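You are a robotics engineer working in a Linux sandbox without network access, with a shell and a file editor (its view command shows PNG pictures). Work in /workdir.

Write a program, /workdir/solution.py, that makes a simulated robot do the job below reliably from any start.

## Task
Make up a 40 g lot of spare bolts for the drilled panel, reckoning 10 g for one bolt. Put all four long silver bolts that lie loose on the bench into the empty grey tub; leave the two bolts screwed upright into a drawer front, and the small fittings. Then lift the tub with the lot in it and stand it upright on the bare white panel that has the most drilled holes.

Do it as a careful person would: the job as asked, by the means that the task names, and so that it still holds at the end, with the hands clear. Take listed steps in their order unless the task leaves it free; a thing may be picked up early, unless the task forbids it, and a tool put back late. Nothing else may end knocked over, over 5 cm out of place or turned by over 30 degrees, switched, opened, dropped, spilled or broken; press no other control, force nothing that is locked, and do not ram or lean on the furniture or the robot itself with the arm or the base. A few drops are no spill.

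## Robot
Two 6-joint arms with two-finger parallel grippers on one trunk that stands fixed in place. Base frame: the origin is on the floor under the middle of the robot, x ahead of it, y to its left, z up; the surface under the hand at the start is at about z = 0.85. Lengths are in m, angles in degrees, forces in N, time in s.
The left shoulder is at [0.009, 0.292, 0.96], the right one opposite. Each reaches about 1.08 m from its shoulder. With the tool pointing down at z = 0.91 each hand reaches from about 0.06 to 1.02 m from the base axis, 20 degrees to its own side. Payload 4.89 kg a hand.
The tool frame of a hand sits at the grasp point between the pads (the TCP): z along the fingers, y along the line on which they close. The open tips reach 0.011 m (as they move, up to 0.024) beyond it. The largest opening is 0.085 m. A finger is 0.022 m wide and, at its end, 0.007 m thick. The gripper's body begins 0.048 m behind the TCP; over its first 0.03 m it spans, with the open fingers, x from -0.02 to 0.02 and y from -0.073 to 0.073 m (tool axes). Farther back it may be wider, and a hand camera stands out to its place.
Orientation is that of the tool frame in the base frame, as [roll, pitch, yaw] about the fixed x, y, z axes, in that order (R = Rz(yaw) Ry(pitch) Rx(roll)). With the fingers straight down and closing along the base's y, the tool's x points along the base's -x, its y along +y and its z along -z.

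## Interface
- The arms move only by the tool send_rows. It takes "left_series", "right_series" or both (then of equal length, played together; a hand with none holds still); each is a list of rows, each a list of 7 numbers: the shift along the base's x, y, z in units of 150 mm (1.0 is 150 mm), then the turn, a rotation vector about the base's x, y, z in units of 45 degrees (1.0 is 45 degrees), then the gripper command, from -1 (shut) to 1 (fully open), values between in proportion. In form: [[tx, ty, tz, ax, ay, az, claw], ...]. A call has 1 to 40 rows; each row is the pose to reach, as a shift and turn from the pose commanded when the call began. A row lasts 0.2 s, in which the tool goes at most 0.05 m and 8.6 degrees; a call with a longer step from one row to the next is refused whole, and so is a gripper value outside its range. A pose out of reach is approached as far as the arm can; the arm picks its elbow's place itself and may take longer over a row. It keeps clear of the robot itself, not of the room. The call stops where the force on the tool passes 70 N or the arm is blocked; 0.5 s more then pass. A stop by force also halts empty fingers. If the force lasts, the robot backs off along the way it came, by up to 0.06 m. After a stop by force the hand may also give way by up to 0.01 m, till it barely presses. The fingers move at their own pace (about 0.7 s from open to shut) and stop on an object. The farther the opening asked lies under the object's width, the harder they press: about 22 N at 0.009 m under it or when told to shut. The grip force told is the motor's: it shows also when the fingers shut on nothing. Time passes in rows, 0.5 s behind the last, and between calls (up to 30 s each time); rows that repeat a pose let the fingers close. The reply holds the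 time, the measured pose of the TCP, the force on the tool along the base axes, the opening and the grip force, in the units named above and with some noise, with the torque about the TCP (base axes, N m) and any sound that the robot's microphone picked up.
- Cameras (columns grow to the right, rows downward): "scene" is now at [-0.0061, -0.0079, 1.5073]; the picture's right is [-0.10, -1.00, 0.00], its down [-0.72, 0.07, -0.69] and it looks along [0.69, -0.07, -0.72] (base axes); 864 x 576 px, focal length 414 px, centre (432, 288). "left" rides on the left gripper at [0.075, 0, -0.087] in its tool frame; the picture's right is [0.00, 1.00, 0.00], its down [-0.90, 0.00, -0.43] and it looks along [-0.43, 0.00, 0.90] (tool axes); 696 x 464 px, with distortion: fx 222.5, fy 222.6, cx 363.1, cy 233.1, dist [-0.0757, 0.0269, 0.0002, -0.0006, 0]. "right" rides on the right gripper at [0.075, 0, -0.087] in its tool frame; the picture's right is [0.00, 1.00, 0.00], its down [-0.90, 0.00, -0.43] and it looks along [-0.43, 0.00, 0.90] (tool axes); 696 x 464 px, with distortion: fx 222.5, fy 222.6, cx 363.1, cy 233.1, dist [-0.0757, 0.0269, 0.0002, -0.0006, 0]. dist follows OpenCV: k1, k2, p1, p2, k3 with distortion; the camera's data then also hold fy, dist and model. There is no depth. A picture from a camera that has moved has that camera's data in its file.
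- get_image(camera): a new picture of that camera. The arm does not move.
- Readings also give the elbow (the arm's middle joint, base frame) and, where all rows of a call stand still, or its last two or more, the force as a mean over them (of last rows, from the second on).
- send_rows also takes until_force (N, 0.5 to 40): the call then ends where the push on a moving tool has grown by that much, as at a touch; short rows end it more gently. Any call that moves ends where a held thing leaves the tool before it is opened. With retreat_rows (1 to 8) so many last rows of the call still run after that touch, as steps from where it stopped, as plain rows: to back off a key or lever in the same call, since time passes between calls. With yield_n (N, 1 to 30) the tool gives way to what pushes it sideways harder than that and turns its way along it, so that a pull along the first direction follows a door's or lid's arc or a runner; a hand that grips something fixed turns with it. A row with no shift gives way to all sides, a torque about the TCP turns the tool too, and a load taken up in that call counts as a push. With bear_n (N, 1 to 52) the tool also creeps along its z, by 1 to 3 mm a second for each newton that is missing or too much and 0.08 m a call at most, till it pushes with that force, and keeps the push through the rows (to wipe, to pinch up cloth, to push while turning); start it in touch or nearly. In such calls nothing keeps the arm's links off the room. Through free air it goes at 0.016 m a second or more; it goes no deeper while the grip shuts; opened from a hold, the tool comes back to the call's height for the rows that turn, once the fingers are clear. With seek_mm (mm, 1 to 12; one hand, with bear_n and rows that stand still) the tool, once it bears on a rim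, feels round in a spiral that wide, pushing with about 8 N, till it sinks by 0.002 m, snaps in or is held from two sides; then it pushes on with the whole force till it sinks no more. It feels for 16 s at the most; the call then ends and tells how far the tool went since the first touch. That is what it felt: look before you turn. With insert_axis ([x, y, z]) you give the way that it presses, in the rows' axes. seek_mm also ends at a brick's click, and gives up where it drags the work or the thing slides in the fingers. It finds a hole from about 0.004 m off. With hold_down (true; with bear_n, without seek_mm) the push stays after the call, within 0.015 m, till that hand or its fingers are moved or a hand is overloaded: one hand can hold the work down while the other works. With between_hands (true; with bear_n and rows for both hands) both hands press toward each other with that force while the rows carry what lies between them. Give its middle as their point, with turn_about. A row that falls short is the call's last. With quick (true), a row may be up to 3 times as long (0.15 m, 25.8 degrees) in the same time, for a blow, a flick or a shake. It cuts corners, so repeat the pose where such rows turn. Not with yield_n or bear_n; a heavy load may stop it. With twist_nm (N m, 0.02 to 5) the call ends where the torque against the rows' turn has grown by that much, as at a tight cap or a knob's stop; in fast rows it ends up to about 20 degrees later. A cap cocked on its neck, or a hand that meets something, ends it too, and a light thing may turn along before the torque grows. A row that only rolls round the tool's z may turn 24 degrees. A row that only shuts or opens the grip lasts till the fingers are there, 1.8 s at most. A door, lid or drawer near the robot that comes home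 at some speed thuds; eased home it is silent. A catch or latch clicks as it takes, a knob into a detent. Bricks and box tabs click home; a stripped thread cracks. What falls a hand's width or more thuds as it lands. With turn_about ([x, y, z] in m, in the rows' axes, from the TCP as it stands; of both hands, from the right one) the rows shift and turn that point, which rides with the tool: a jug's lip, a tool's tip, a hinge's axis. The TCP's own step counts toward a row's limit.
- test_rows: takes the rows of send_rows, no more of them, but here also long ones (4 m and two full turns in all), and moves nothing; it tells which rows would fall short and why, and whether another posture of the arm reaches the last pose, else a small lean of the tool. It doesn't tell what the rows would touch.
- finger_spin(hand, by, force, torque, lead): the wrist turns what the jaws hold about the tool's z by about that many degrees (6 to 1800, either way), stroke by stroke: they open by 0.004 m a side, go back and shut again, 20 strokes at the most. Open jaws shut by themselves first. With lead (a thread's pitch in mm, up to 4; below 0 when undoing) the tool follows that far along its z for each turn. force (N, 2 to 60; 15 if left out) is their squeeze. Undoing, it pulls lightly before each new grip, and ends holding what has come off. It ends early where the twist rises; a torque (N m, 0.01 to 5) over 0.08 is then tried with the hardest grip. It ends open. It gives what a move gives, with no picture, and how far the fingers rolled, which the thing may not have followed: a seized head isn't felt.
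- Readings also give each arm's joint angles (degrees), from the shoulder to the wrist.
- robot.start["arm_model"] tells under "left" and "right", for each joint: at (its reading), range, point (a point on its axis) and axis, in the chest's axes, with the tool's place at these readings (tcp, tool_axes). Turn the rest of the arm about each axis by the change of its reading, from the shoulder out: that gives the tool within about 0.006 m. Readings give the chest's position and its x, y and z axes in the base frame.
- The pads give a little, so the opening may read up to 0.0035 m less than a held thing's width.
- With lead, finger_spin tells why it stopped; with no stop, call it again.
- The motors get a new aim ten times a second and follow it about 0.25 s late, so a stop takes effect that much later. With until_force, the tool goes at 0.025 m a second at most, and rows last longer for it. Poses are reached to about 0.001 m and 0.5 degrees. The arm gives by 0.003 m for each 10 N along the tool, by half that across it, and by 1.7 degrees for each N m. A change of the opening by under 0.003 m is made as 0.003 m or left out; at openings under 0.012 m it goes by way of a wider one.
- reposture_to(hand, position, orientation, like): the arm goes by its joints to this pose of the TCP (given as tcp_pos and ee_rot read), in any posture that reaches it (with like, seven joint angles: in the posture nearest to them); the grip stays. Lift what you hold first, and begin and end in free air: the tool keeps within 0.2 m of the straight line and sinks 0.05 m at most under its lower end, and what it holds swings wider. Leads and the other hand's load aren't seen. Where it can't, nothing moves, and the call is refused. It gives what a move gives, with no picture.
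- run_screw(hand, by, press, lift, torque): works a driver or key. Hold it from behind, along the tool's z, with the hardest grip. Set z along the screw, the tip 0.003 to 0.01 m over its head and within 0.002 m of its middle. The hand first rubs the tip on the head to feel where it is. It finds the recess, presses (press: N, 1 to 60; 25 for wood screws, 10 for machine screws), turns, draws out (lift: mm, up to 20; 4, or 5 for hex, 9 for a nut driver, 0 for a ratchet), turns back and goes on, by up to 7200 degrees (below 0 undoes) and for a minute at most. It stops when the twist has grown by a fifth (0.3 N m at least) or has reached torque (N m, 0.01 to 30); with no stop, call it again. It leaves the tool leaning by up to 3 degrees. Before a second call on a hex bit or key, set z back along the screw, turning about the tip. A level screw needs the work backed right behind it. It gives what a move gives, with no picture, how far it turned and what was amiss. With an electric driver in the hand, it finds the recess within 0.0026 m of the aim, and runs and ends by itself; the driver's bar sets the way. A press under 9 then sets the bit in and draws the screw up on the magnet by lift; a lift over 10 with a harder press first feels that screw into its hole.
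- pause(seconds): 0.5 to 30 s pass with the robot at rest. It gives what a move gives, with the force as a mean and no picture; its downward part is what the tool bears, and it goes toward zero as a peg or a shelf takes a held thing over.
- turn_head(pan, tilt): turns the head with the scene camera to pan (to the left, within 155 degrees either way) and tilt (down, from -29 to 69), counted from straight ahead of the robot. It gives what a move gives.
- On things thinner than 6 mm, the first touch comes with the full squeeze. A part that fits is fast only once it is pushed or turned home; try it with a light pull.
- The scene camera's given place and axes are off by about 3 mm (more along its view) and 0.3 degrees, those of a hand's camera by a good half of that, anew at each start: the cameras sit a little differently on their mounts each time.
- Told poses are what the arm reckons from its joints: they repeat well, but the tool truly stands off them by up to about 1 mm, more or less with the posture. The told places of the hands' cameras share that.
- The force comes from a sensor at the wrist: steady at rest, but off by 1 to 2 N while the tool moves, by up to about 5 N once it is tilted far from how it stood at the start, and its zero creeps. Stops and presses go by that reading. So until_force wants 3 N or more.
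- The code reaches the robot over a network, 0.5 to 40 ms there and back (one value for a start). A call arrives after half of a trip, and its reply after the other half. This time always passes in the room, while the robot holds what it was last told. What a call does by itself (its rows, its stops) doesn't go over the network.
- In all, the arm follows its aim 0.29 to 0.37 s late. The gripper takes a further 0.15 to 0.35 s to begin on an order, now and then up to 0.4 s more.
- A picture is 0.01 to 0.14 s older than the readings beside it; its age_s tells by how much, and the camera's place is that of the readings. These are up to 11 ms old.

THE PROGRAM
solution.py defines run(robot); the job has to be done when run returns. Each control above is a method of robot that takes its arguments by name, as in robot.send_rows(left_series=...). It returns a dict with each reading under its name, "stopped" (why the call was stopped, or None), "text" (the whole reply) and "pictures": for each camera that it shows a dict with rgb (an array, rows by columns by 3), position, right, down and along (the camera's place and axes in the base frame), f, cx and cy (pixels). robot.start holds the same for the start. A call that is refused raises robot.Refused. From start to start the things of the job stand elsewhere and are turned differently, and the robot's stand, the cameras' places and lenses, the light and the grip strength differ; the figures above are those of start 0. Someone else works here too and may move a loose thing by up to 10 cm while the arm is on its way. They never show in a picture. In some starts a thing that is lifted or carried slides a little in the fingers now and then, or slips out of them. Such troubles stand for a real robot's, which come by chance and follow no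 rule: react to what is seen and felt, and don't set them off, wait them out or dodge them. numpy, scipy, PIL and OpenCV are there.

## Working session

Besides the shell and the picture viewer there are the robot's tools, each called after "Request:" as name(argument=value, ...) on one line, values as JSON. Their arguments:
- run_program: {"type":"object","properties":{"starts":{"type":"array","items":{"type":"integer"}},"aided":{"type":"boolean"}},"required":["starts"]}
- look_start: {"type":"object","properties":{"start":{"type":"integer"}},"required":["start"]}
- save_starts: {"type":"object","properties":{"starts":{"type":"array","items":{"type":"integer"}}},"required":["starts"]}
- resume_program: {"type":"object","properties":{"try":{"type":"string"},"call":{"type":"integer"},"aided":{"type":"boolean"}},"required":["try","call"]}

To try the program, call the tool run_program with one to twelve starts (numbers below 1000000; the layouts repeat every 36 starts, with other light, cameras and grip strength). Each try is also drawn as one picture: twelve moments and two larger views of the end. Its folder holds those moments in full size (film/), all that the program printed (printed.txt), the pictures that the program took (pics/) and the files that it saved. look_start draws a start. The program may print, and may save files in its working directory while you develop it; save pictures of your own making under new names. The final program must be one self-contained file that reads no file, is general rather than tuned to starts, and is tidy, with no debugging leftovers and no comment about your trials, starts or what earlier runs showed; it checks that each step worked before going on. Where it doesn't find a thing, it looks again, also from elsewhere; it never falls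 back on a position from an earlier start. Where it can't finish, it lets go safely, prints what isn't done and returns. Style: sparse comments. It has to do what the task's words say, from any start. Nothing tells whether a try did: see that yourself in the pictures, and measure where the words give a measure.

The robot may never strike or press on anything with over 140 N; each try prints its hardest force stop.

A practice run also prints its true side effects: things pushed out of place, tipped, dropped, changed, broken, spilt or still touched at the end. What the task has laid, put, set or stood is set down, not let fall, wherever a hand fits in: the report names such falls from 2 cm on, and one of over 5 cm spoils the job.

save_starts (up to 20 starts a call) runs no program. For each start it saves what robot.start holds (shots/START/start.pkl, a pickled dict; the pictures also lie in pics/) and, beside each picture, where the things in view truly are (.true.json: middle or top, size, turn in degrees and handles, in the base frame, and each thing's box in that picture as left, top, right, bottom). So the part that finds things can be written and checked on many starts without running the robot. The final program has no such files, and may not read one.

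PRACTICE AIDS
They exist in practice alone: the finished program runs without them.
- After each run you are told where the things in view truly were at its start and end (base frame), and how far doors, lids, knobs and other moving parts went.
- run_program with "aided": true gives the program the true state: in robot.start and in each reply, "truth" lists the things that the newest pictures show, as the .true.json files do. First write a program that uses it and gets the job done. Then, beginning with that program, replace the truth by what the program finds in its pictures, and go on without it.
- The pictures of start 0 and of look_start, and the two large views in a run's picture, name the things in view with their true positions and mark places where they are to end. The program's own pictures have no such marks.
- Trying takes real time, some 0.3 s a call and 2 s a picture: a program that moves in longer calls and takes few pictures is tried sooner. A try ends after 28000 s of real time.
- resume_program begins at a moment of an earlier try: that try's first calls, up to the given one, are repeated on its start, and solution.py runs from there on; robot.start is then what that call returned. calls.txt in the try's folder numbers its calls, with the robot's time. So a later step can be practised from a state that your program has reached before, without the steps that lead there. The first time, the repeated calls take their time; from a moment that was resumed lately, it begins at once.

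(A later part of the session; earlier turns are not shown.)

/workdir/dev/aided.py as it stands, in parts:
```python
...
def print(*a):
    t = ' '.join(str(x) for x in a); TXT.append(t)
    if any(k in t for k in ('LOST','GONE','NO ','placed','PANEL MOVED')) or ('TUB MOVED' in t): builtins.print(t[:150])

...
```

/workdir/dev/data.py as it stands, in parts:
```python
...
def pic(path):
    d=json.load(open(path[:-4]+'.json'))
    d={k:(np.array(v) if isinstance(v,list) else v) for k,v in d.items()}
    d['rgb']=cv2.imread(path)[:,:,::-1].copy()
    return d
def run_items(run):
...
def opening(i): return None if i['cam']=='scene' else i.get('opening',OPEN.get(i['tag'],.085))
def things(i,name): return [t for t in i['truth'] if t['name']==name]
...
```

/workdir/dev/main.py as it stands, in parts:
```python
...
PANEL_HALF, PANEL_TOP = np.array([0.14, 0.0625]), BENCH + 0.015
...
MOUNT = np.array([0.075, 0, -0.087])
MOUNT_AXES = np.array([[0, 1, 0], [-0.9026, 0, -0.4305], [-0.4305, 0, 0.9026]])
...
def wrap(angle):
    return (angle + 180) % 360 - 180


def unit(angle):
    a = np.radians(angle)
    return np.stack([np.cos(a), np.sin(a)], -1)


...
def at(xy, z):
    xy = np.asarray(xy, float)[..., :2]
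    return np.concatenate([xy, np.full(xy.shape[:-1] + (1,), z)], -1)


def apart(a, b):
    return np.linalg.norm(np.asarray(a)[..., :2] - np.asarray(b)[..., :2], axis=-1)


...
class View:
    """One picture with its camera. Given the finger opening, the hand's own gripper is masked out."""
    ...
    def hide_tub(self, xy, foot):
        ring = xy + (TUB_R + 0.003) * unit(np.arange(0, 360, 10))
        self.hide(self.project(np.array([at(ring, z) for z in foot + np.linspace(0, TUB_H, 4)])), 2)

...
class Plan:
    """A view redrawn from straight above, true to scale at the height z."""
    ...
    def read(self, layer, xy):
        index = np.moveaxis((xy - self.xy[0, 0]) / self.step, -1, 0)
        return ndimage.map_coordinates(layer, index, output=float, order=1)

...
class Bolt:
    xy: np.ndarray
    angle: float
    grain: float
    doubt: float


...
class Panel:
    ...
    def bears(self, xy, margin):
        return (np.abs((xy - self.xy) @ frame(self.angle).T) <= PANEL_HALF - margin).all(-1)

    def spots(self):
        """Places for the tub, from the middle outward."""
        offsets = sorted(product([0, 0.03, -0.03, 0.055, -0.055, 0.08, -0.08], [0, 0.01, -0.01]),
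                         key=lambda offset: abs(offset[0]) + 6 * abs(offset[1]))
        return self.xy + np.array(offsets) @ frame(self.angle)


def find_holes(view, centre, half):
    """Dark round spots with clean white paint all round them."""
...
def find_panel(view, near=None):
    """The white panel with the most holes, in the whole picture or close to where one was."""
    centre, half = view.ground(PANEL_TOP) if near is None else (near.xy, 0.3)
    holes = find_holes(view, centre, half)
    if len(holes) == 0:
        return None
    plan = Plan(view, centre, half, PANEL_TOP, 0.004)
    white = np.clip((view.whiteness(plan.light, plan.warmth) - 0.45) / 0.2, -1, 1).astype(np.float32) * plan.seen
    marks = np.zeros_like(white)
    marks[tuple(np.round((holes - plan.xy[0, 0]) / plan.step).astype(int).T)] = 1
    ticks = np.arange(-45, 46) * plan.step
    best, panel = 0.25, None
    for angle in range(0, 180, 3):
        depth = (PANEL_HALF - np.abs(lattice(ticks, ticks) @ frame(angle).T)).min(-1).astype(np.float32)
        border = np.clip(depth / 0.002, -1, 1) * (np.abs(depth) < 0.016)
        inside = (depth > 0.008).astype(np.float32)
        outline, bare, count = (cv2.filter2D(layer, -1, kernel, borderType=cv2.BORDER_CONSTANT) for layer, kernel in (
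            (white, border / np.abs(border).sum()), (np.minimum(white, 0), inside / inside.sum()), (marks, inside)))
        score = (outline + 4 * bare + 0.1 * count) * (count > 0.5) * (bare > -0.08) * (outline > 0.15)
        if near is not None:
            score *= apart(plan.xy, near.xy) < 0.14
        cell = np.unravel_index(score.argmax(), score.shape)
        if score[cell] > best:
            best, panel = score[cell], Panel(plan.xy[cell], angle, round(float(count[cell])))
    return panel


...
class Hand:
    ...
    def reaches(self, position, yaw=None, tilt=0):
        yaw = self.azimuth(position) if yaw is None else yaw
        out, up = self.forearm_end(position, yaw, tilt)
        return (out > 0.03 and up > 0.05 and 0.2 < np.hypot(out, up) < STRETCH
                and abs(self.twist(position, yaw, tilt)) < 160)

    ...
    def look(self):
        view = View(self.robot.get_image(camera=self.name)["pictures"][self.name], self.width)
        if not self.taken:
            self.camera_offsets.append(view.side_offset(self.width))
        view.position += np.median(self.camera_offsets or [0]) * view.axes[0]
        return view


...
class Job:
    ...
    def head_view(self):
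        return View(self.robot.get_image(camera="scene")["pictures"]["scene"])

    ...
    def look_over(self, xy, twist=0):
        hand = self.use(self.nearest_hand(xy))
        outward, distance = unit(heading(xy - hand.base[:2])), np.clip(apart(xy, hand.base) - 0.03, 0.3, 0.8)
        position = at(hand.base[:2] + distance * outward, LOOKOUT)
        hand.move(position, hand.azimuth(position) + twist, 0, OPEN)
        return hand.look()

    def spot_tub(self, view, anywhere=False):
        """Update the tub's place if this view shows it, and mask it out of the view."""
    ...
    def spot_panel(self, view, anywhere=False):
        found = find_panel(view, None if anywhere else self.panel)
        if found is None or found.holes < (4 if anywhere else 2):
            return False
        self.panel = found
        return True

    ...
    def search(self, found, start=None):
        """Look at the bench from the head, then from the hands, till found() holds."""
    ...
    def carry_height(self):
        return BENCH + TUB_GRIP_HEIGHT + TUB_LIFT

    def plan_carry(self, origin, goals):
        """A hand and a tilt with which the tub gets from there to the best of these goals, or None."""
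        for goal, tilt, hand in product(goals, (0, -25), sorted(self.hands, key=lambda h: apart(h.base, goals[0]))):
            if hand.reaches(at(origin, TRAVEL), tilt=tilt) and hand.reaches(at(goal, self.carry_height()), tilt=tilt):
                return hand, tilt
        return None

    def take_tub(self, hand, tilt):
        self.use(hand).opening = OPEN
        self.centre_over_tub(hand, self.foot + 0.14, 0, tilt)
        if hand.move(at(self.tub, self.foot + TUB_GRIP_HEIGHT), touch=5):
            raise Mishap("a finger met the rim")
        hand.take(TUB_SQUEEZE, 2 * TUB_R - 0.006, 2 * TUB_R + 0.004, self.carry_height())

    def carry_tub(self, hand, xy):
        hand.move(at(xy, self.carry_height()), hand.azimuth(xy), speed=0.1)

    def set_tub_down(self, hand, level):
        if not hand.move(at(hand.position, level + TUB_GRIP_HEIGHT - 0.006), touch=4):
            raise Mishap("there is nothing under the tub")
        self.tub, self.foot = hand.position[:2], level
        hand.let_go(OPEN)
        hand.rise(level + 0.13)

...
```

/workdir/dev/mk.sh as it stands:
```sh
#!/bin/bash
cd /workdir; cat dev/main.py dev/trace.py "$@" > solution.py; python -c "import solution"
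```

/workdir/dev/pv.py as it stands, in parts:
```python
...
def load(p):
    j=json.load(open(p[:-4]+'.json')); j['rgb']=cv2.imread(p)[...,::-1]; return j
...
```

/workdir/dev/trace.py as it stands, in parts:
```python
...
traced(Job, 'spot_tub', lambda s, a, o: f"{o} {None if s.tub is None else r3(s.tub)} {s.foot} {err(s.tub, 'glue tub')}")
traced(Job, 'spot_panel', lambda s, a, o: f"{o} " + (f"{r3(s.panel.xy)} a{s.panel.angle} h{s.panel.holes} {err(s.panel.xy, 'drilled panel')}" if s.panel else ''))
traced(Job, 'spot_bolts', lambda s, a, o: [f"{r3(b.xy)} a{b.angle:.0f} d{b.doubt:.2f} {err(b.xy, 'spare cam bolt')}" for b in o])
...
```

View /workdir/dev/s1.png

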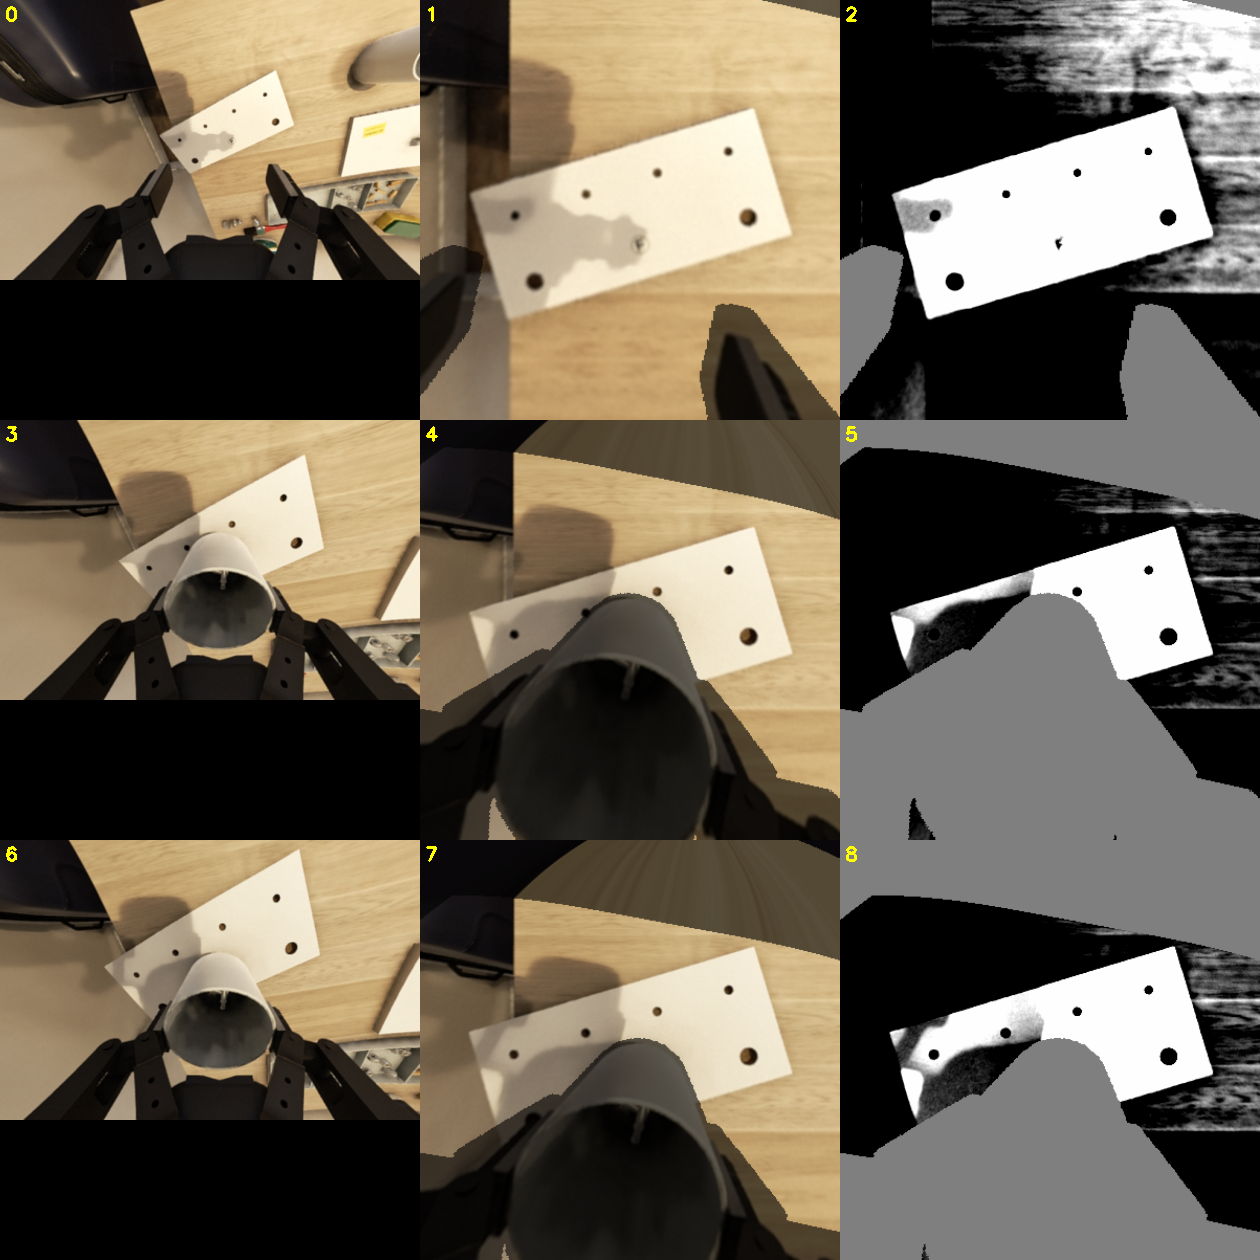

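```bash
cd /workdir && cat dev/data.py; ls dev; python - <<'EOF'
import pickle,glob,os
L=pickle.load(open('runs/021_start72/log.pkl','rb'))['log']
ps=[p for p in sorted(glob.glob('runs/021_start72/pics/*.png'),key=lambda p:int(os.path.basename(p).split('_')[0])) if not os.path.basename(p).startswith('000')]
print(len(L),len(ps)); print(L[50]['tag'],L[50]['cam'],L[50]['opening'],ps[50],L[50]['reply'].keys()); print([t for t in L[50]['reply']['truth'] if t['name']=='drilled panel'])
EOF
```

```text
import glob, json, pickle, os, re, numpy as np, cv2
def pic(path):
    d=json.load(open(path[:-4]+'.json'))
    d={k:(np.array(v) if isinstance(v,list) else v) for k,v in d.items()}
    d['rgb']=cv2.imread(path)[:,:,::-1].copy()
    return d
def run_items(run):
    L=pickle.load(open(run+'/log.pkl','rb'))
    ps=[p for p in sorted(glob.glob(run+'/pics/*.png')) if not os.path.basename(p).startswith('000')]
    assert len(ps)==len(L['log']),(run,len(ps),len(L['log']))
    out=[]
    for p,e in zip(ps,L['log']):
        assert e['cam'] in p
        out.append(dict(path=p,tag=e['tag'],cam=e['cam'],state=e['reply'],truth=e['reply'].get('truth',[]),run=run,**({'opening':e['opening']} if e.get('opening') is not None else {})))
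    return out
def all_items(pat='runs/00[5-9]_start*'):
    return [i for r in sorted(glob.glob(pat)) if os.path.exists(r+'/log.pkl') for i in run_items(r)]
def start_items():
    out=[]
    for d in sorted(glob.glob('shots/*'),key=lambda s:int(s.split('/')[1])):
        s=pickle.load(open(d+'/start.pkl','rb')); s.pop('pictures')
        tr={}
        for c in ('scene','left','right'):
            for t in json.load(open(f'{d}/pics/000_{c}.true.json'))['things']: tr[(t['name'],tuple(t.get('centre',[0])))]=t
        for c in ('scene','left','right'):
            out.append(dict(path=f'{d}/pics/000_{c}.png',tag='start',cam=c,state=s,truth=list(tr.values()),run=d))
    return out
OPEN=dict(bolt_look=.05,bolt_hover=.02,tub_above=.006,tub_in=.006,tub_lifted=.075,panel_over=.075)
def opening(i): return None if i['cam']=='scene' else i.get('opening',OPEN.get(i['tag'],.085))
def things(i,name): return [t for t in i['truth'] if t['name']==name]
def loose_truth(items):
    """All loose bolt places per run (any time)."""
    d={}
    for i in items:
        for t in things(i,'spare cam bolt'):
            if t['centre'][2]<0.855: d.setdefault(i['run'],{})[tuple(np.round(t['centre'],2))]=t
    return d
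aided.py
all.pkl
at.py
base.py
bolt_raw.pkl
bolts.py
calib.py
cand.pkl
cand.py
cand2.py
cand3.py
cand4.py
cand5.py
close.pkl
data.py
digest.py
endsheet.py
ev_all.py
ev_bolt.py
ev_close.py
ev_feat.py
ev_hole.py
ev_map.py
ev_meas.py
ev_tub.py
fc.py
feat.pkl
feat2.py
feat3.py
feat4.py
feat5.py
feat6.py
final_v1.py
handfit.py
hole_raw.pkl
inject.py
lay.py
main.py
main_half.py
main_v1.py
meas.pkl
mk.sh
panel.py
pv.py
rep_all.py
s1.png
s2.png
sheet.py
short.py
show_bolt.py
skew.py
t1.py
t2.py
t3.py
t4.py
tilt.py
tour.py
trace.py
tub.py
tub_raw.pkl
verify.py
view.py
z.png
198 198
look_over right 0.0852 runs/021_start72/pics/195_right.png dict_keys(['stopped', 'text', 'taken', 'truth'])
[{'name': 'drilled panel', 'centre': [0.75, -0.428, 0.857], 'size': [0.28, 0.125, 0.015], 'yaw': 107.0, 'tilt': 0, 'foot_top_z': [0.85, 0.865]}]
```

```bash
cd /workdir && cat > dev/hold.py <<'EOF'

# ======== dev: hold the tub at many places round the panel and take pictures
def do(self):
    self.search(lambda: self.tub is not None and self.panel)
    view = self.look_over(self.panel.xy)
    self.spot_tub(view); self.spot_panel(view)
    hand, tilt = self.plan_carry(self.tub, self.panel.spots())
    self.take_tub(hand, tilt)
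    rng = np.random.default_rng(int(abs(self.gaze[1]) * 1000))
    c = self.panel.xy.copy()
    def held(): hand.look()
    for k in range(9):
        aim = c if k == 0 else c + rng.uniform(0.05, 0.1) * unit(45 * k + rng.uniform(0, 45))
        if hand.reaches(at(aim, self.carry_height()), tilt=tilt):
            self.carry_tub(hand, aim); held()
            if k in (0, 4): self.head_view()
    self.carry_tub(hand, c); self.set_tub_down(hand, PANEL_TOP)
Job.do = do
EOF
dev/mk.sh dev/hold.py
```

```text
(no output)
```

Request:
run_program(starts=[72,74,75,76,77,78,79,80,81,82], aided=true)

```text
start 72: the program ran to its end; ended at 54 s after 42 calls; force stops 0; side effects: none; picture: runs/022_start72/film.png
truly, at the start (base frame, m): spare cam bolt middle [0.6, -0.138, 0.853], turned -180.0 degrees; glue tub middle [0.674, -0.115, 0.893], turned -8.0 degrees; spare cam bolt middle [0.692, -0.221, 0.853], turned -140.0 degrees; spare cam bolt middle [0.588, 0.148, 0.853], turned -80.0 degrees; spare cam bolt middle [0.7, 0.222, 0.853], turned -180.0 degrees; drilled panel middle [0.75, -0.428, 0.857], turned 107.0 degrees
truly, at the end (base frame, m): spare cam bolt middle [0.6, -0.138, 0.853], turned -180.0 degrees; glue tub middle [0.752, -0.427, 0.908], turned -37.0 degrees; spare cam bolt middle [0.692, -0.221, 0.853], turned -140.0 degrees; spare cam bolt middle [0.588, 0.148, 0.853], turned -80.0 degrees; spare cam bolt middle [0.7, 0.222, 0.853], turned -180.0 degrees; drilled panel middle [0.75, -0.428, 0.857], turned 107.0 degrees
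truly, parts that move: right bench drawer slides from 0 (shut) to 380 (open) mm: 0 at the start, 0 to 0 on the way, 0 at the end; side panel runner roller turns from 0 (shut) to 360 (open) degrees: 0 at the start, 0 to 0 on the way, 0 at the end
Done: the tub with the four bolts stands on the drilled panel.

start 74: the program ran to its end; ended at 58 s after 43 calls; force stops 0; side effects: none; picture: runs/022_start74/film.png
truly, at the start (base frame, m): spare cam bolt middle [0.6, -0.188, 0.853], turned 180.0 degrees; glue tub middle [0.554, 0.175, 0.893], turned -104.0 degrees; spare cam bolt middle [0.692, -0.271, 0.853], turned -140.0 degrees; spare cam bolt middle [0.588, 0.098, 0.853], turned -80.0 degrees; spare cam bolt middle [0.7, 0.172, 0.853], turned 180.0 degrees; drilled panel middle [0.695, -0.397, 0.857], turned -168.0 degrees
truly, at the end (base frame, m): spare cam bolt middle [0.6, -0.188, 0.853], turned 180.0 degrees; glue tub middle [0.696, -0.396, 0.908], turned -154.0 degrees; spare cam bolt middle [0.692, -0.271, 0.853], turned -140.0 degrees; spare cam bolt middle [0.588, 0.098, 0.853], turned -80.0 degrees; spare cam bolt middle [0.7, 0.172, 0.853], turned 180.0 degrees; drilled panel middle [0.695, -0.397, 0.857], turned -168.0 degrees
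truly, parts that move: side panel runner roller turns from 0 (shut) to 360 (open) degrees: 0 at the start, 0 to 0 on the way, 0 at the end; right bench drawer slides from 0 (shut) to 380 (open) mm: 0 at the start, 0 to 0 on the way, 0 at the end
Done: the tub with the four bolts stands on the drilled panel.

start 75: the program ran to its end; ended at 55 s after 43 calls; force stops 0; side effects: none; picture: runs/022_start75/film.png
truly, at the start (base frame, m): spare cam bolt middle [0.6, -0.138, 0.853], turned 180.0 degrees; glue tub middle [0.707, 0.113, 0.893], turned -134.0 degrees; spare cam bolt middle [0.692, -0.221, 0.853], turned -140.0 degrees; spare cam bolt middle [0.588, 0.148, 0.853], turned -80.0 degrees; spare cam bolt middle [0.7, 0.222, 0.853], turned 180.0 degrees; drilled panel middle [0.739, -0.424, 0.857], turned -90.0 degrees; inspection sticker middle [0.823, -0.086, 0.862], turned -83.0 degrees
truly, at the end (base frame, m): spare cam bolt middle [0.6, -0.138, 0.853], turned 180.0 degrees; glue tub middle [0.738, -0.425, 0.908], turned -176.0 degrees; spare cam bolt middle [0.692, -0.221, 0.853], turned -140.0 degrees; spare cam bolt middle [0.588, 0.148, 0.853], turned -80.0 degrees; spare cam bolt middle [0.7, 0.222, 0.853], turned 180.0 degrees; drilled panel middle [0.739, -0.424, 0.857], turned -90.0 degrees
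truly, parts that move: side panel runner roller turns from 0 (shut) to 360 (open) degrees: 0 at the start, 0 to 0 on the way, 0 at the end; right bench drawer slides from 0 (shut) to 380 (open) mm: 0 at the start, 0 to 0 on the way, 0 at the end
Done: the tub with the four bolts stands on the drilled panel.

start 76: the program ran to its end; ended at 59 s after 44 calls; force stops 0; side effects: none; picture: runs/022_start76/film.png
truly, at the start (base frame, m): spare cam bolt middle [0.593, 0.327, 0.853], turned -135.0 degrees; glue tub middle [0.427, 0.436, 0.893], turned -170.0 degrees; spare cam bolt middle [0.382, 0.52, 0.853], turned -35.0 degrees; spare cam bolt middle [0.409, 0.652, 0.853], turned -135.0 degrees; drilled panel middle [0.82, 0.199, 0.857], turned -100.0 degrees; side panel runner roller middle [0.497, 0.73, 0.868], turned to 0.0 degrees (shut 0.0, open 360.0)
truly, at the end (base frame, m): spare cam bolt middle [0.593, 0.327, 0.853], turned -135.0 degrees; glue tub middle [0.818, 0.198, 0.908], turned 168.0 degrees; spare cam bolt middle [0.716, 0.333, 0.853], turned -95.0 degrees; spare cam bolt middle [0.382, 0.52, 0.853], turned -35.0 degrees; spare cam bolt middle [0.409, 0.652, 0.853], turned -135.0 degrees; drilled panel middle [0.82, 0.199, 0.857], turned -100.0 degrees
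truly, parts that move: side panel runner roller turns from 0 (shut) to 360 (open) degrees: 0 at the start, 0 to 0 on the way, 0 at the end; right bench drawer slides from 0 (shut) to 380 (open) mm: 0 at the start, 0 to 0 on the way, 0 at the end
Done: the tub with the four bolts stands on the drilled panel.

start 77: the program ran to its end; ended at 55 s after 42 calls; force stops 0; side effects: none; picture: runs/022_start77/film.png
truly, at the start (base frame, m): spare cam bolt middle [0.6, -0.138, 0.853], turned 180.0 degrees; glue tub middle [0.714, -0.09, 0.893], turned 12.0 degrees; spare cam bolt middle [0.692, -0.221, 0.853], turned -140.0 degrees; spare cam bolt middle [0.588, 0.148, 0.853], turned -80.0 degrees; spare cam bolt middle [0.7, 0.222, 0.853], turned 180.0 degrees; drilled panel middle [0.823, -0.365, 0.857], turned 172.0 degrees
truly, at the end (base frame, m): spare cam bolt middle [0.6, -0.138, 0.853], turned 180.0 degrees; glue tub middle [0.82, -0.366, 0.908], turned -10.0 degrees; spare cam bolt middle [0.692, -0.221, 0.853], turned -140.0 degrees; spare cam bolt middle [0.588, 0.148, 0.853], turned -80.0 degrees; spare cam bolt middle [0.7, 0.222, 0.853], turned 180.0 degrees; drilled panel middle [0.823, -0.365, 0.857], turned 172.0 degrees
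truly, parts that move: right bench drawer slides from 0 (shut) to 380 (open) mm: 0 at the start, 0 to 0 on the way, 0 at the end; side panel runner roller turns from 0 (shut) to 360 (open) degrees: 0 at the start, 0 to 0 on the way, 0 at the end
Done: the tub with the four bolts stands on the drilled panel.

start 78: the program ran to its end; ended at 58 s after 45 calls; force stops 0; side effects: none; picture: runs/022_start78/film.png
truly, at the start (base frame, m): spare cam bolt middle [0.6, -0.138, 0.853], turned -180.0 degrees; glue tub middle [0.542, 0.029, 0.893], turned -89.0 degrees; spare cam bolt middle [0.692, -0.221, 0.853], turned -140.0 degrees; spare cam bolt middle [0.588, 0.148, 0.853], turned -80.0 degrees; spare cam bolt middle [0.7, 0.222, 0.853], turned -180.0 degrees; drilled panel middle [0.73, -0.428, 0.857], turned 61.0 degrees
truly, at the end (base frame, m): spare cam bolt middle [0.6, -0.138, 0.853], turned -180.0 degrees; glue tub middle [0.729, -0.427, 0.908], turned -133.0 degrees; spare cam bolt middle [0.692, -0.221, 0.853], turned -140.0 degrees; spare cam bolt middle [0.588, 0.148, 0.853], turned -80.0 degrees; spare cam bolt middle [0.7, 0.222, 0.853], turned -180.0 degrees; drilled panel middle [0.73, -0.428, 0.857], turned 61.0 degrees
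truly, parts that move: right bench drawer slides from 0 (shut) to 380 (open) mm: 0 at the start, 0 to 0 on the way, 0 at the end; side panel runner roller turns from 0 (shut) to 360 (open) degrees: 0 at the start, 0 to 0 on the way, 0 at the end
Done: the tub with the four bolts stands on the drilled panel.

start 79: the program crashed; ended at 38 s after 19 calls; force stops 0; side effects: none; picture: runs/022_start79/film.png
truly, at the start (base frame, m): spare cam bolt middle [0.6, -0.138, 0.853], turned 180.0 degrees; glue tub middle [0.709, 0.124, 0.893], turned -74.0 degrees; spare cam bolt middle [0.692, -0.221, 0.853], turned -140.0 degrees; spare cam bolt middle [0.588, 0.148, 0.853], turned -80.0 degrees; spare cam bolt middle [0.7, 0.222, 0.853], turned 180.0 degrees; drilled panel middle [0.639, -0.438, 0.857], turned 107.0 degrees; side panel runner roller middle [0.818, 0.214, 0.868], turned to 0.0 degrees (shut 0.0, open 360.0)
truly, at the end (base frame, m): spare cam bolt middle [0.6, -0.138, 0.853], turned 180.0 degrees; glue tub middle [0.7, -0.057, 0.893], turned -91.0 degrees; spare cam bolt middle [0.692, -0.221, 0.853], turned -140.0 degrees; spare cam bolt middle [0.588, 0.148, 0.853], turned -80.0 degrees; spare cam bolt middle [0.7, 0.222, 0.853], turned 180.0 degrees; drilled panel middle [0.639, -0.438, 0.857], turned 107.0 degrees
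truly, parts that move: side panel runner roller turns from 0 (shut) to 360 (open) degrees: 0 at the start, 0 to 0 on the way, 0 at the end; right bench drawer slides from 0 (shut) to 380 (open) mm: 0 at the start, 0 to 0 on the way, 0 at the end
Traceback (most recent call last):
  File "solution.py", line 1110, in run
    try: _run(Spy(robot))
         ~~~~^^^^^^^^^^^^
  File "solution.py", line 1036, in run
    job.do()
    ~~~~~~^^
  File "solution.py", line 1130, in do
    self.carry_tub(hand, aim); held()
    ~~~~~~~~~~~~~~^^^^^^^^^^^
  File "solution.py", line 919, in carry_tub
    hand.move(at(xy, self.carry_height()), hand.azimuth(xy), speed=0.1)
    ~~~~~~~~~^^^^^^^^^^^^^^^^^^^^^^^^^^^^^^^^^^^^^^^^^^^^^^^^^^^^^^^^^^
  File "solution.py", line 583, in move
    raise Mishap("the load slipped out")
<run_path>.Mishap: the load slipped out

start 80: the program ran to its end; ended at 55 s after 42 calls; force stops 0; side effects: none; picture: runs/022_start80/film.png
truly, at the start (base frame, m): spare cam bolt middle [0.522, 0.397, 0.853], turned -135.0 degrees; glue tub middle [0.498, 0.519, 0.893], turned 47.0 degrees; spare cam bolt middle [0.646, 0.404, 0.853], turned -95.0 degrees; spare cam bolt middle [0.311, 0.591, 0.853], turned -35.0 degrees; spare cam bolt middle [0.338, 0.723, 0.853], turned -135.0 degrees; drilled panel middle [0.82, 0.291, 0.857], turned -99.0 degrees
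truly, at the end (base frame, m): spare cam bolt middle [0.522, 0.397, 0.853], turned -135.0 degrees; glue tub middle [0.82, 0.287, 0.908], turned 17.0 degrees; spare cam bolt middle [0.646, 0.404, 0.853], turned -95.0 degrees; drilled panel middle [0.82, 0.291, 0.857], turned -99.0 degrees; inspection sticker middle [0.642, 0.592, 0.862], turned -38.0 degrees
truly, parts that move: right bench drawer slides from 0 (shut) to 380 (open) mm: 0 at the start, 0 to 0 on the way, 0 at the end; side panel runner roller turns from 0 (shut) to 360 (open) degrees: 0 at the start, 0 to 0 on the way, 0 at the end
Done: the tub with the four bolts stands on the drilled panel.

start 81: the program ran to its end; ended at 57 s after 43 calls; force stops 0; side effects: none; picture: runs/022_start81/film.png
truly, at the start (base frame, m): spare cam bolt middle [0.6, -0.138, 0.853], turned 180.0 degrees; glue tub middle [0.707, 0.03, 0.893], turned -48.0 degrees; spare cam bolt middle [0.692, -0.221, 0.853], turned -140.0 degrees; spare cam bolt middle [0.588, 0.148, 0.853], turned -80.0 degrees; spare cam bolt middle [0.7, 0.222, 0.853], turned 180.0 degrees; drilled panel middle [0.708, -0.412, 0.857], turned -156.0 degrees; inspection sticker middle [0.823, -0.086, 0.862], turned -83.0 degrees
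truly, at the end (base frame, m): spare cam bolt middle [0.6, -0.138, 0.853], turned 180.0 degrees; glue tub middle [0.708, -0.408, 0.908], turned -84.0 degrees; spare cam bolt middle [0.692, -0.221, 0.853], turned -140.0 degrees; spare cam bolt middle [0.588, 0.148, 0.853], turned -80.0 degrees; spare cam bolt middle [0.7, 0.222, 0.853], turned 180.0 degrees; drilled panel middle [0.708, -0.412, 0.857], turned -156.0 degrees
truly, parts that move: side panel runner roller turns from 0 (shut) to 360 (open) degrees: 0 at the start, 0 to 0 on the way, 0 at the end; right bench drawer slides from 0 (shut) to 380 (open) mm: 0 at the start, 0 to 0 on the way, 0 at the end
Done: the tub with the four bolts stands on the drilled panel.

start 82: the program ran to its end; ended at 56 s after 43 calls; force stops 0; side effects: none; picture: runs/022_start82/film.png
truly, at the start (base frame, m): spare cam bolt middle [0.6, -0.138, 0.853], turned 180.0 degrees; glue tub middle [0.624, -0.001, 0.893], turned 74.0 degrees; spare cam bolt middle [0.692, -0.221, 0.853], turned -140.0 degrees; spare cam bolt middle [0.588, 0.148, 0.853], turned -80.0 degrees; spare cam bolt middle [0.7, 0.222, 0.853], turned 180.0 degrees; drilled panel middle [0.697, -0.44, 0.857], turned 126.0 degrees
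truly, at the end (base frame, m): spare cam bolt middle [0.6, -0.138, 0.853], turned 180.0 degrees; glue tub middle [0.697, -0.443, 0.908], turned 35.0 degrees; spare cam bolt middle [0.692, -0.221, 0.853], turned -140.0 degrees; spare cam bolt middle [0.588, 0.148, 0.853], turned -80.0 degrees; spare cam bolt middle [0.7, 0.222, 0.853], turned 180.0 degrees; drilled panel middle [0.697, -0.44, 0.857], turned 126.0 degrees
truly, parts that move: right bench drawer slides from 0 (shut) to 380 (open) mm: 0 at the start, 0 to 0 on the way, 0 at the end; side panel runner roller turns from 0 (shut) to 360 (open) degrees: 0 at the start, 0 to 0 on the way, 0 at the end
Done: the tub with the four bolts stands on the drilled panel.
```

```bash
cd /workdir && cp dev/final_v1.py solution.py; ls -d runs/022*
```

```text
runs/022_start72
runs/022_start74
runs/022_start75
runs/022_start76
runs/022_start77
runs/022_start78
runs/022_start79
runs/022_start80
runs/022_start81
runs/022_start82
```

```bash
cd /workdir && cat > dev/ev_held.py <<'EOF'
import sys,importlib; sys.path.insert(0,'dev')
from data import *
from multiprocessing import Pool
M=importlib.import_module(sys.argv[1] if len(sys.argv)>1 else 'main')
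def items():
    out=[]
    for r in sorted(glob.glob('runs/0[12][0-9]_start*')):
        if not os.path.exists(r+'/log.pkl'): continue
        try: its=run_items(r)
        except AssertionError: continue
        last=None; n=0
        for i in its:
            t=things(i,'drilled panel'); last=t[0] if t else last
            op=opening(i)
            if i['tag'] in('held','place_tub') and op and op<0.08 and last:
                i['panel']=last; n+=1
                if n<=10: out.append(i)
    return out
def view(i):
    v=M.View(pic(i['path']),opening(i))
    tcp=v.position-(M.MOUNT@M.MOUNT_AXES.T)@v.axes
    v.hide_tub(tcp[:2],M.BENCH+M.TUB_LIFT)
    return v,tcp[:2]
def one(i):
    v,aim=view(i); t=i['panel']; c=np.array(t['centre'][:2])
    f=M.find_panel(v,M.Panel(aim,0,np.zeros((0,2))))
    if f is None: return i['path'],M.apart(aim,c),None
    n=f.holes if np.ndim(f.holes)==0 else len(f.holes)
    return i['path'],M.apart(aim,c),(M.apart(f.xy,c),abs(M.wrap(2*(f.angle-t['yaw']))/2),n)
if __name__=='__main__':
    its=items()
    with Pool(2) as p: res=p.map(one,its)
    ok=[r for r in res if r[2] and r[2][2]>=2]
    print(len(res),'views; not found',len(res)-len(ok),'; wrong',sum(r[2][0]>0.008 for r in ok), 'median',np.median([r[2][0] for r in ok]))
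    for r in res:
        if not r[2] or r[2][2]<2 or r[2][0]>0.008: print(r[0],round(r[1],3),None if not r[2] else np.round(r[2],3))
EOF
time OMP_NUM_THREADS=1 python dev/ev_held.py
```

```text
141 views; not found 12 ; wrong 19 median 0.003062150544413394
runs/021_start72/pics/178_right.png 0.002 [ 0.029 16.     2.   ]
runs/021_start72/pics/180_right.png 0.027 [ 0.044 25.     3.   ]
runs/021_start72/pics/182_right.png 0.044 [7.6e-02 8.5e+01 2.0e+00]
runs/021_start72/pics/203_right.png 0.002 [ 0.029 16.     1.   ]
runs/021_start72/pics/205_right.png 0.029 [ 0.048 25.     3.   ]
runs/021_start72/pics/207_right.png 0.047 [7.9e-02 8.8e+01 2.0e+00]
runs/021_start72/pics/228_right.png 0.002 [ 0.027 16.     2.   ]
runs/021_start72/pics/230_right.png 0.027 [ 0.044 25.     3.   ]
runs/021_start72/pics/232_right.png 0.044 [8.0e-02 8.8e+01 2.0e+00]
runs/021_start72/pics/252_right.png 0.002 [ 0.029 16.     2.   ]
runs/022_start72/pics/019_right.png 0.005 [ 0.028 16.     3.   ]
runs/022_start72/pics/022_right.png 0.078 [ 0.105 85.     3.   ]
runs/022_start72/pics/024_right.png 0.089 None
runs/022_start72/pics/026_right.png 0.069 [0.005 1.    1.   ]
runs/022_start72/pics/039_right.png 0.063 [7.9e-02 8.9e+01 2.0e+00]
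runs/022_start74/pics/040_right.png 0.069 [0.036 0.    2.   ]
runs/022_start75/pics/027_right.png 0.066 [0.009 3.    2.   ]
runs/022_start75/pics/030_right.png 0.091 [0.008 3.    2.   ]
runs/022_start76/pics/028_left.png 0.093 [0.008 1.    1.   ]
runs/022_start76/pics/031_left.png 0.086 [0.006 1.    1.   ]
runs/022_start77/pics/022_right.png 0.072 [0.015 1.    4.   ]
runs/022_start77/pics/026_right.png 0.095 None
runs/022_start77/pics/034_right.png 0.053 [0.033 2.    1.   ]
runs/022_start77/pics/036_right.png 0.083 [0.075 2.    2.   ]
runs/022_start77/pics/039_right.png 0.065 [0.058 2.    2.   ]
runs/022_start78/pics/032_right.png 0.081 [0.004 2.    1.   ]
runs/022_start80/pics/026_left.png 0.074 [0.01 0.   1.  ]
runs/022_start81/pics/027_right.png 0.078 [ 0.026 12.     1.   ]
runs/022_start81/pics/030_right.png 0.07 None
runs/022_start81/pics/040_right.png 0.09 [0.021 0.    2.   ]
runs/022_start82/pics/027_right.png 0.089 None
real	0m48.880s
user	1m30.389s
sys	0m1.321s
```

```bash
cd /workdir && for s in 56 65; do grep -B1 -A1 "spot_panel" runs/021_start$s/log.txt | grep -v "spot_bolts\|^--\|spot_tub" | cut -c1-130;  grep -A2 "picture" runs/021_start$s/log.txt | grep -B2 "spot_panel" | grep picture; echo; done; python - <<'EOF'
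import sys; sys.path.insert(0,'dev')
from data import *
for r in sorted(glob.glob('runs/0*_start*')):
    if not os.path.exists(r+'/log.pkl'): continue
    try: its=run_items(r)
    except Exception: continue
    last=None
    for k,i in enumerate(its):
        t=things(i,'drilled panel')
        if t:
            c=np.array(t[0]['centre'][:2])
            if last is not None and np.linalg.norm(c-last[0])>0.01: print(r,last[1],'->',i['tag'],os.path.basename(i['path']),(c-last[0]).round(3),t[0]['yaw']-last[2])
            last=(c,(i['tag'],os.path.basename(i['path'])),t[0]['yaw'])
EOF
```

```text
   spot_panel: True [0.6539, -0.4634] a78 h5 err[-3.1, -1.4] yaw79.0 tilt0
   spot_panel: True [0.7379, -0.4754] a78 h7 err[-0.1, -1.4] yaw79.0 tilt0
   spot_panel: True [0.7379, -0.4754] a78 h7 err[-0.1, -1.4] yaw79.0 tilt0
#108 199.8 right n16  P[0.6346, -0.0115, 0.9903] R[179.6, -0.1, -154.9] F[0.6, 0.0, -0.2] w0.0851 J[24.3, 29.9, 0.0, 74.3, 104.1, 
#115 picture right place_tub
   spot_panel: True [0.7379, -0.4754] a78 h3 err[-0.1, -1.4] yaw79.0 tilt0
#116 215.4 right n1 4 P[0.7385, -0.4758, 0.9303] R[-180.0, 0.0, 164.4] F[0.4, -0.2, 0.8] w0.0745 J[-16.1, 29.4, 0.0, 84.4, 113.8, 
   spot_panel: True [0.7379, -0.4754] a78 h3 err[-0.1, -1.4] yaw79.0 tilt0
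   place_tub: True
#3 picture scene search
#104 picture scene search
#107 picture right look_over
#115 picture right place_tub
#120 picture right place_tub

   spot_panel: True [0.3122, -0.8308] a69 h6 err[4.2, -3.8] yaw67.0 tilt0
   spot_panel: True [0.3683, -0.8868] a66 h7 err[6.3, -1.8] yaw64.0 tilt0
   spot_panel: True [0.3603, -0.8868] a63 h6 err[-1.7, -1.8] yaw64.0 tilt0
#91 171.4 right n18  P[0.5701, -0.3845, 0.9911] R[-179.6, 0.3, 169.5] F[-0.1, -1.0, -0.5] w0.0852 J[-11.0, 4.2, 0.0, 108.5, 113.0,
#98 picture right place_tub
   spot_panel: True [0.3603, -0.8868] a63 h3 err[-1.7, -1.8] yaw64.0 tilt0
#99 188.1 right n1 4 P[0.3607, -0.887, 0.9294] R[-179.9, 0.5, 109.8] F[0.8, 0.2, -0.5] w0.0751 J[-71.2, 13.8, 0.0, 107.2, 121.5, 9
   spot_panel: True [0.3603, -0.8868] a63 h3 err[-1.7, -1.8] yaw64.0 tilt0
   place_tub: True
#3 picture scene search
#87 picture scene search
#90 picture right look_over
#98 picture right place_tub
#103 picture right place_tub

runs/006_start13 ('bolt_hover', '044_left.png') -> tub_above 054_left.png [-0.039 -0.085] 1.0
runs/021_start56 ('take_bolt', '109_right.png') -> centre_over_tub 117_right.png [ 0.081 -0.012] 0.0
runs/021_start65 ('inspect', '062_right.png') -> take_bolt 066_right.png [ 0.044 -0.047] -3.0
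runs/021_start65 ('take_bolt', '066_right.png') -> centre_over_tub 075_right.png [ 0.01  -0.011] 0.0
```

```bash
cd /workdir && cat > dev/ev_white.py <<'EOF'
import sys; sys.path.insert(0,'dev'); sys.argv=sys.argv[:1]
from ev_held import *
def one(i):
    v,aim=view(i); t=i['panel']; c=np.array(t['centre'][:2])
    P=M.Panel(c,t['yaw'],0)
    pl=M.Plan(v,c,0.2,M.PANEL_TOP,0.004)
    ins=P.bears(pl.xy,0.006)&pl.seen; out=P.bears(pl.xy,-0.02)&~P.bears(pl.xy,-0.008)&pl.seen
    f=np.dstack([pl.light-v.wood[0],v.wood[1]-pl.warmth])
    return f[ins],f[out]
if __name__=='__main__':
    with Pool(2) as p: res=p.map(one,items())
    a=np.vstack([r[0] for r in res]); b=np.vstack([r[1] for r in res])
    im=np.zeros((500,800,3),np.uint8)
    for d,ch in((a,1),(b,2)):
        h=np.histogram2d(d[:,1],d[:,0],bins=(125,200),range=((-0.4,0.6),(-2.4,0.8)))[0]
        im[...,ch]=cv2.resize((np.clip(np.log1p(h)/5,0,1)*255).astype(np.uint8)[::-1],(800,500),interpolation=0)
    px=lambda l,w:(int((l+2.4)/3.2*800),int((0.6-w)*500))
    for l in np.arange(-2,0.8,0.5): cv2.line(im,px(l,-.4),px(l,.6),(90,60,60)); cv2.putText(im,f'{l:.1f}',px(l,-.38),0,.5,(255,255,255))
    for w in np.arange(-.3,.6,.1): cv2.line(im,px(-2.4,w),px(.8,w),(90,60,60)); cv2.putText(im,f'{w:.1f}',px(-2.4,w),0,.5,(255,255,255))
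    cv2.line(im,px(-1,0.2025+0.5),px(.8,0.2025-0.4),(255,255,255))
    cv2.imwrite('dev/s1.png',im)
EOF
OMP_NUM_THREADS=1 python dev/ev_white.py
```

```text
(no output)
```

View /workdir/dev/s1.png

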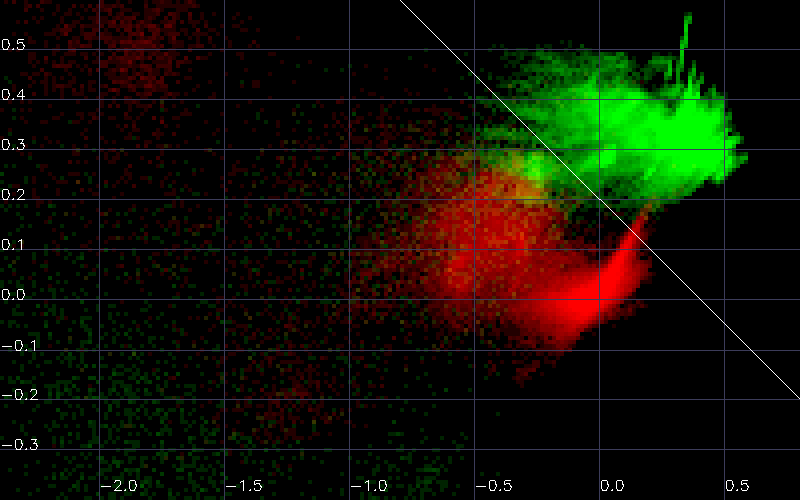

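```bash
cd /workdir && cp dev/main.py dev/main_v2.py && python - <<'EOF'
s=open('dev/main.py').read()
def rep(a,b):
    global s
    assert s.count(a)==1,(a,s.count(a))
    s=s.replace(a,b)
rep("""    angle: float
    holes: int
""","""    angle: float
    holes: np.ndarray
""")
rep("""    marks = np.zeros_like(white)
""","""    shade = (view.wood[1] - plan.warmth > 0.19) & (view.wood[0] - plan.light < 0.6)  # may be paint in deep shadow
    white[shade] = np.maximum(white[shade], 0)
    marks = np.zeros_like(white)
""")
rep("""            best, panel = score[cell], Panel(plan.xy[cell], angle, round(float(count[cell])))
    return panel
""","""            best, panel = score[cell], Panel(plan.xy[cell], angle, holes)
            panel.holes = holes[panel.bears(holes, 0.008)]
    return panel


def panel_stays(view, panel):
    \"\"\"Whether a view shows the panel still at its place, by its holes or else by its outline.\"\"\"
    if sum(apart(panel.holes, hole).min() < 0.006 for hole in find_holes(view, panel.xy, 0.2)) >= 2:
        return True
    found = find_panel(view, panel)
    return found is not None and apart(found.xy, panel.xy) < 0.015
""")
rep("found.holes < (4 if anywhere else 2)","len(found.holes) < (4 if anywhere else 2)")
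open('dev/main.py','w').write(s)
EOF
sed -i 's/h{s.panel.holes}/h{len(s.panel.holes)}/' dev/trace.py
cat > dev/ev_panel.py <<'EOF'
import sys,importlib; sys.path.insert(0,'dev')
from data import *
from multiprocessing import Pool
MS=[importlib.import_module(n) for n in ('main_v2','main')]
def items():
    out=[]
    for r in sorted(glob.glob('runs/0[12][0-9]_start*')):
        if not os.path.exists(r+'/log.pkl'): continue
        try: its=run_items(r)
        except AssertionError: continue
        seen=set()
        for k,i in enumerate(its):
            t=things(i,'drilled panel')
            if not t: continue
            i['panel']=t[0]; op=opening(i)
            pos=json.load(open(i['path'][:-4]+'.json'))['position']
            d=np.hypot(pos[0]-t[0]['centre'][0],pos[1]-t[0]['centre'][1])
            kind=None
            if i['tag']=='look_over' and d<0.15: kind='over'
            if i['tag']=='place_tub' and op and op>0.08: kind='final'
            if i['tag']=='search' and i['cam']=='scene': kind='head'
            if kind and kind not in seen:
                seen.add(kind); i['kind']=kind; out.append(i)
    return out
def one(i):
    t=i['panel']; c=np.array(t['centre'][:2]); o=[]
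    for M in MS:
        v=M.View(pic(i['path']),opening(i))
        for u in things(i,'glue tub'): v.hide_tub(np.array(u['centre'][:2]),u['foot_top_z'][0])
        f=M.find_panel(v,None if i['kind']=='head' else M.Panel(c+[0.02,-0.03],0,0))
        o.append(None if f is None else (round(float(M.apart(f.xy,c)),3),abs(M.wrap(2*(f.angle-t['yaw']))/2),f.holes if np.ndim(f.holes)==0 else len(f.holes)))
    return i['kind'],i['path'],o
if __name__=='__main__':
    with Pool(2) as p: res=p.map(one,items())
    for kind,lim in(('over',0.007),('final',0.007),('head',0.02)):
        rs=[r for r in res if r[0]==kind]
        print(kind,len(rs),[np.percentile([r[2][m][0] for r in rs if r[2][m]],[50,90,100]).round(4).tolist() for m in(0,1)],[min(r[2][m][2] for r in rs if r[2][m]) for m in (0,1)])
        for r in rs:
            if any(o is None or o[0]>lim or o[1]>4 for o in r[2]): print('  ',r[1],r[2])
EOF
export OMP_NUM_THREADS=1; python dev/ev_held.py; time python dev/ev_panel.py
```

```text
141 views; not found 11 ; wrong 7 median 0.0026943141748619727
runs/021_start72/pics/203_right.png 0.002 [0.002 2.    1.   ]
runs/022_start72/pics/026_right.png 0.069 [0.001 1.    1.   ]
runs/022_start74/pics/040_right.png 0.069 [0.036 0.    2.   ]
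runs/022_start75/pics/027_right.png 0.066 [0.009 0.    2.   ]
runs/022_start75/pics/030_right.png 0.091 [0.008 3.    2.   ]
runs/022_start76/pics/028_left.png 0.093 [0.008 1.    1.   ]
runs/022_start76/pics/031_left.png 0.086 [0.006 1.    1.   ]
runs/022_start77/pics/022_right.png 0.072 [0.015 1.    4.   ]
runs/022_start77/pics/026_right.png 0.095 None
runs/022_start77/pics/034_right.png 0.053 [0.029 2.    1.   ]
runs/022_start77/pics/036_right.png 0.083 [0.075 2.    2.   ]
runs/022_start77/pics/039_right.png 0.065 [0.058 2.    2.   ]
runs/022_start78/pics/032_right.png 0.081 [0.008 1.    1.   ]
runs/022_start80/pics/026_left.png 0.074 [0.01 0.   1.  ]
runs/022_start81/pics/027_right.png 0.078 [ 0.026 12.     1.   ]
runs/022_start81/pics/030_right.png 0.07 None
runs/022_start81/pics/040_right.png 0.09 [0.021 0.    2.   ]
runs/022_start82/pics/027_right.png 0.089 None
over 66 [[0.002, 0.004, 0.007], [0.002, 0.004, 0.004]] [5, 5]
final 50 [[0.002, 0.004, 0.004], [0.002, 0.004, 0.004]] [2, 2]
head 66 [[0.006, 0.012, 0.745], [0.006, 0.0115, 0.745]] [2, 2]
   runs/021_start60/pics/004_scene.png [(0.745, 62.0, 2), (0.745, 62.0, 2)]
real	2m58.727s
user	5m36.386s
sys	0m6.908s
```

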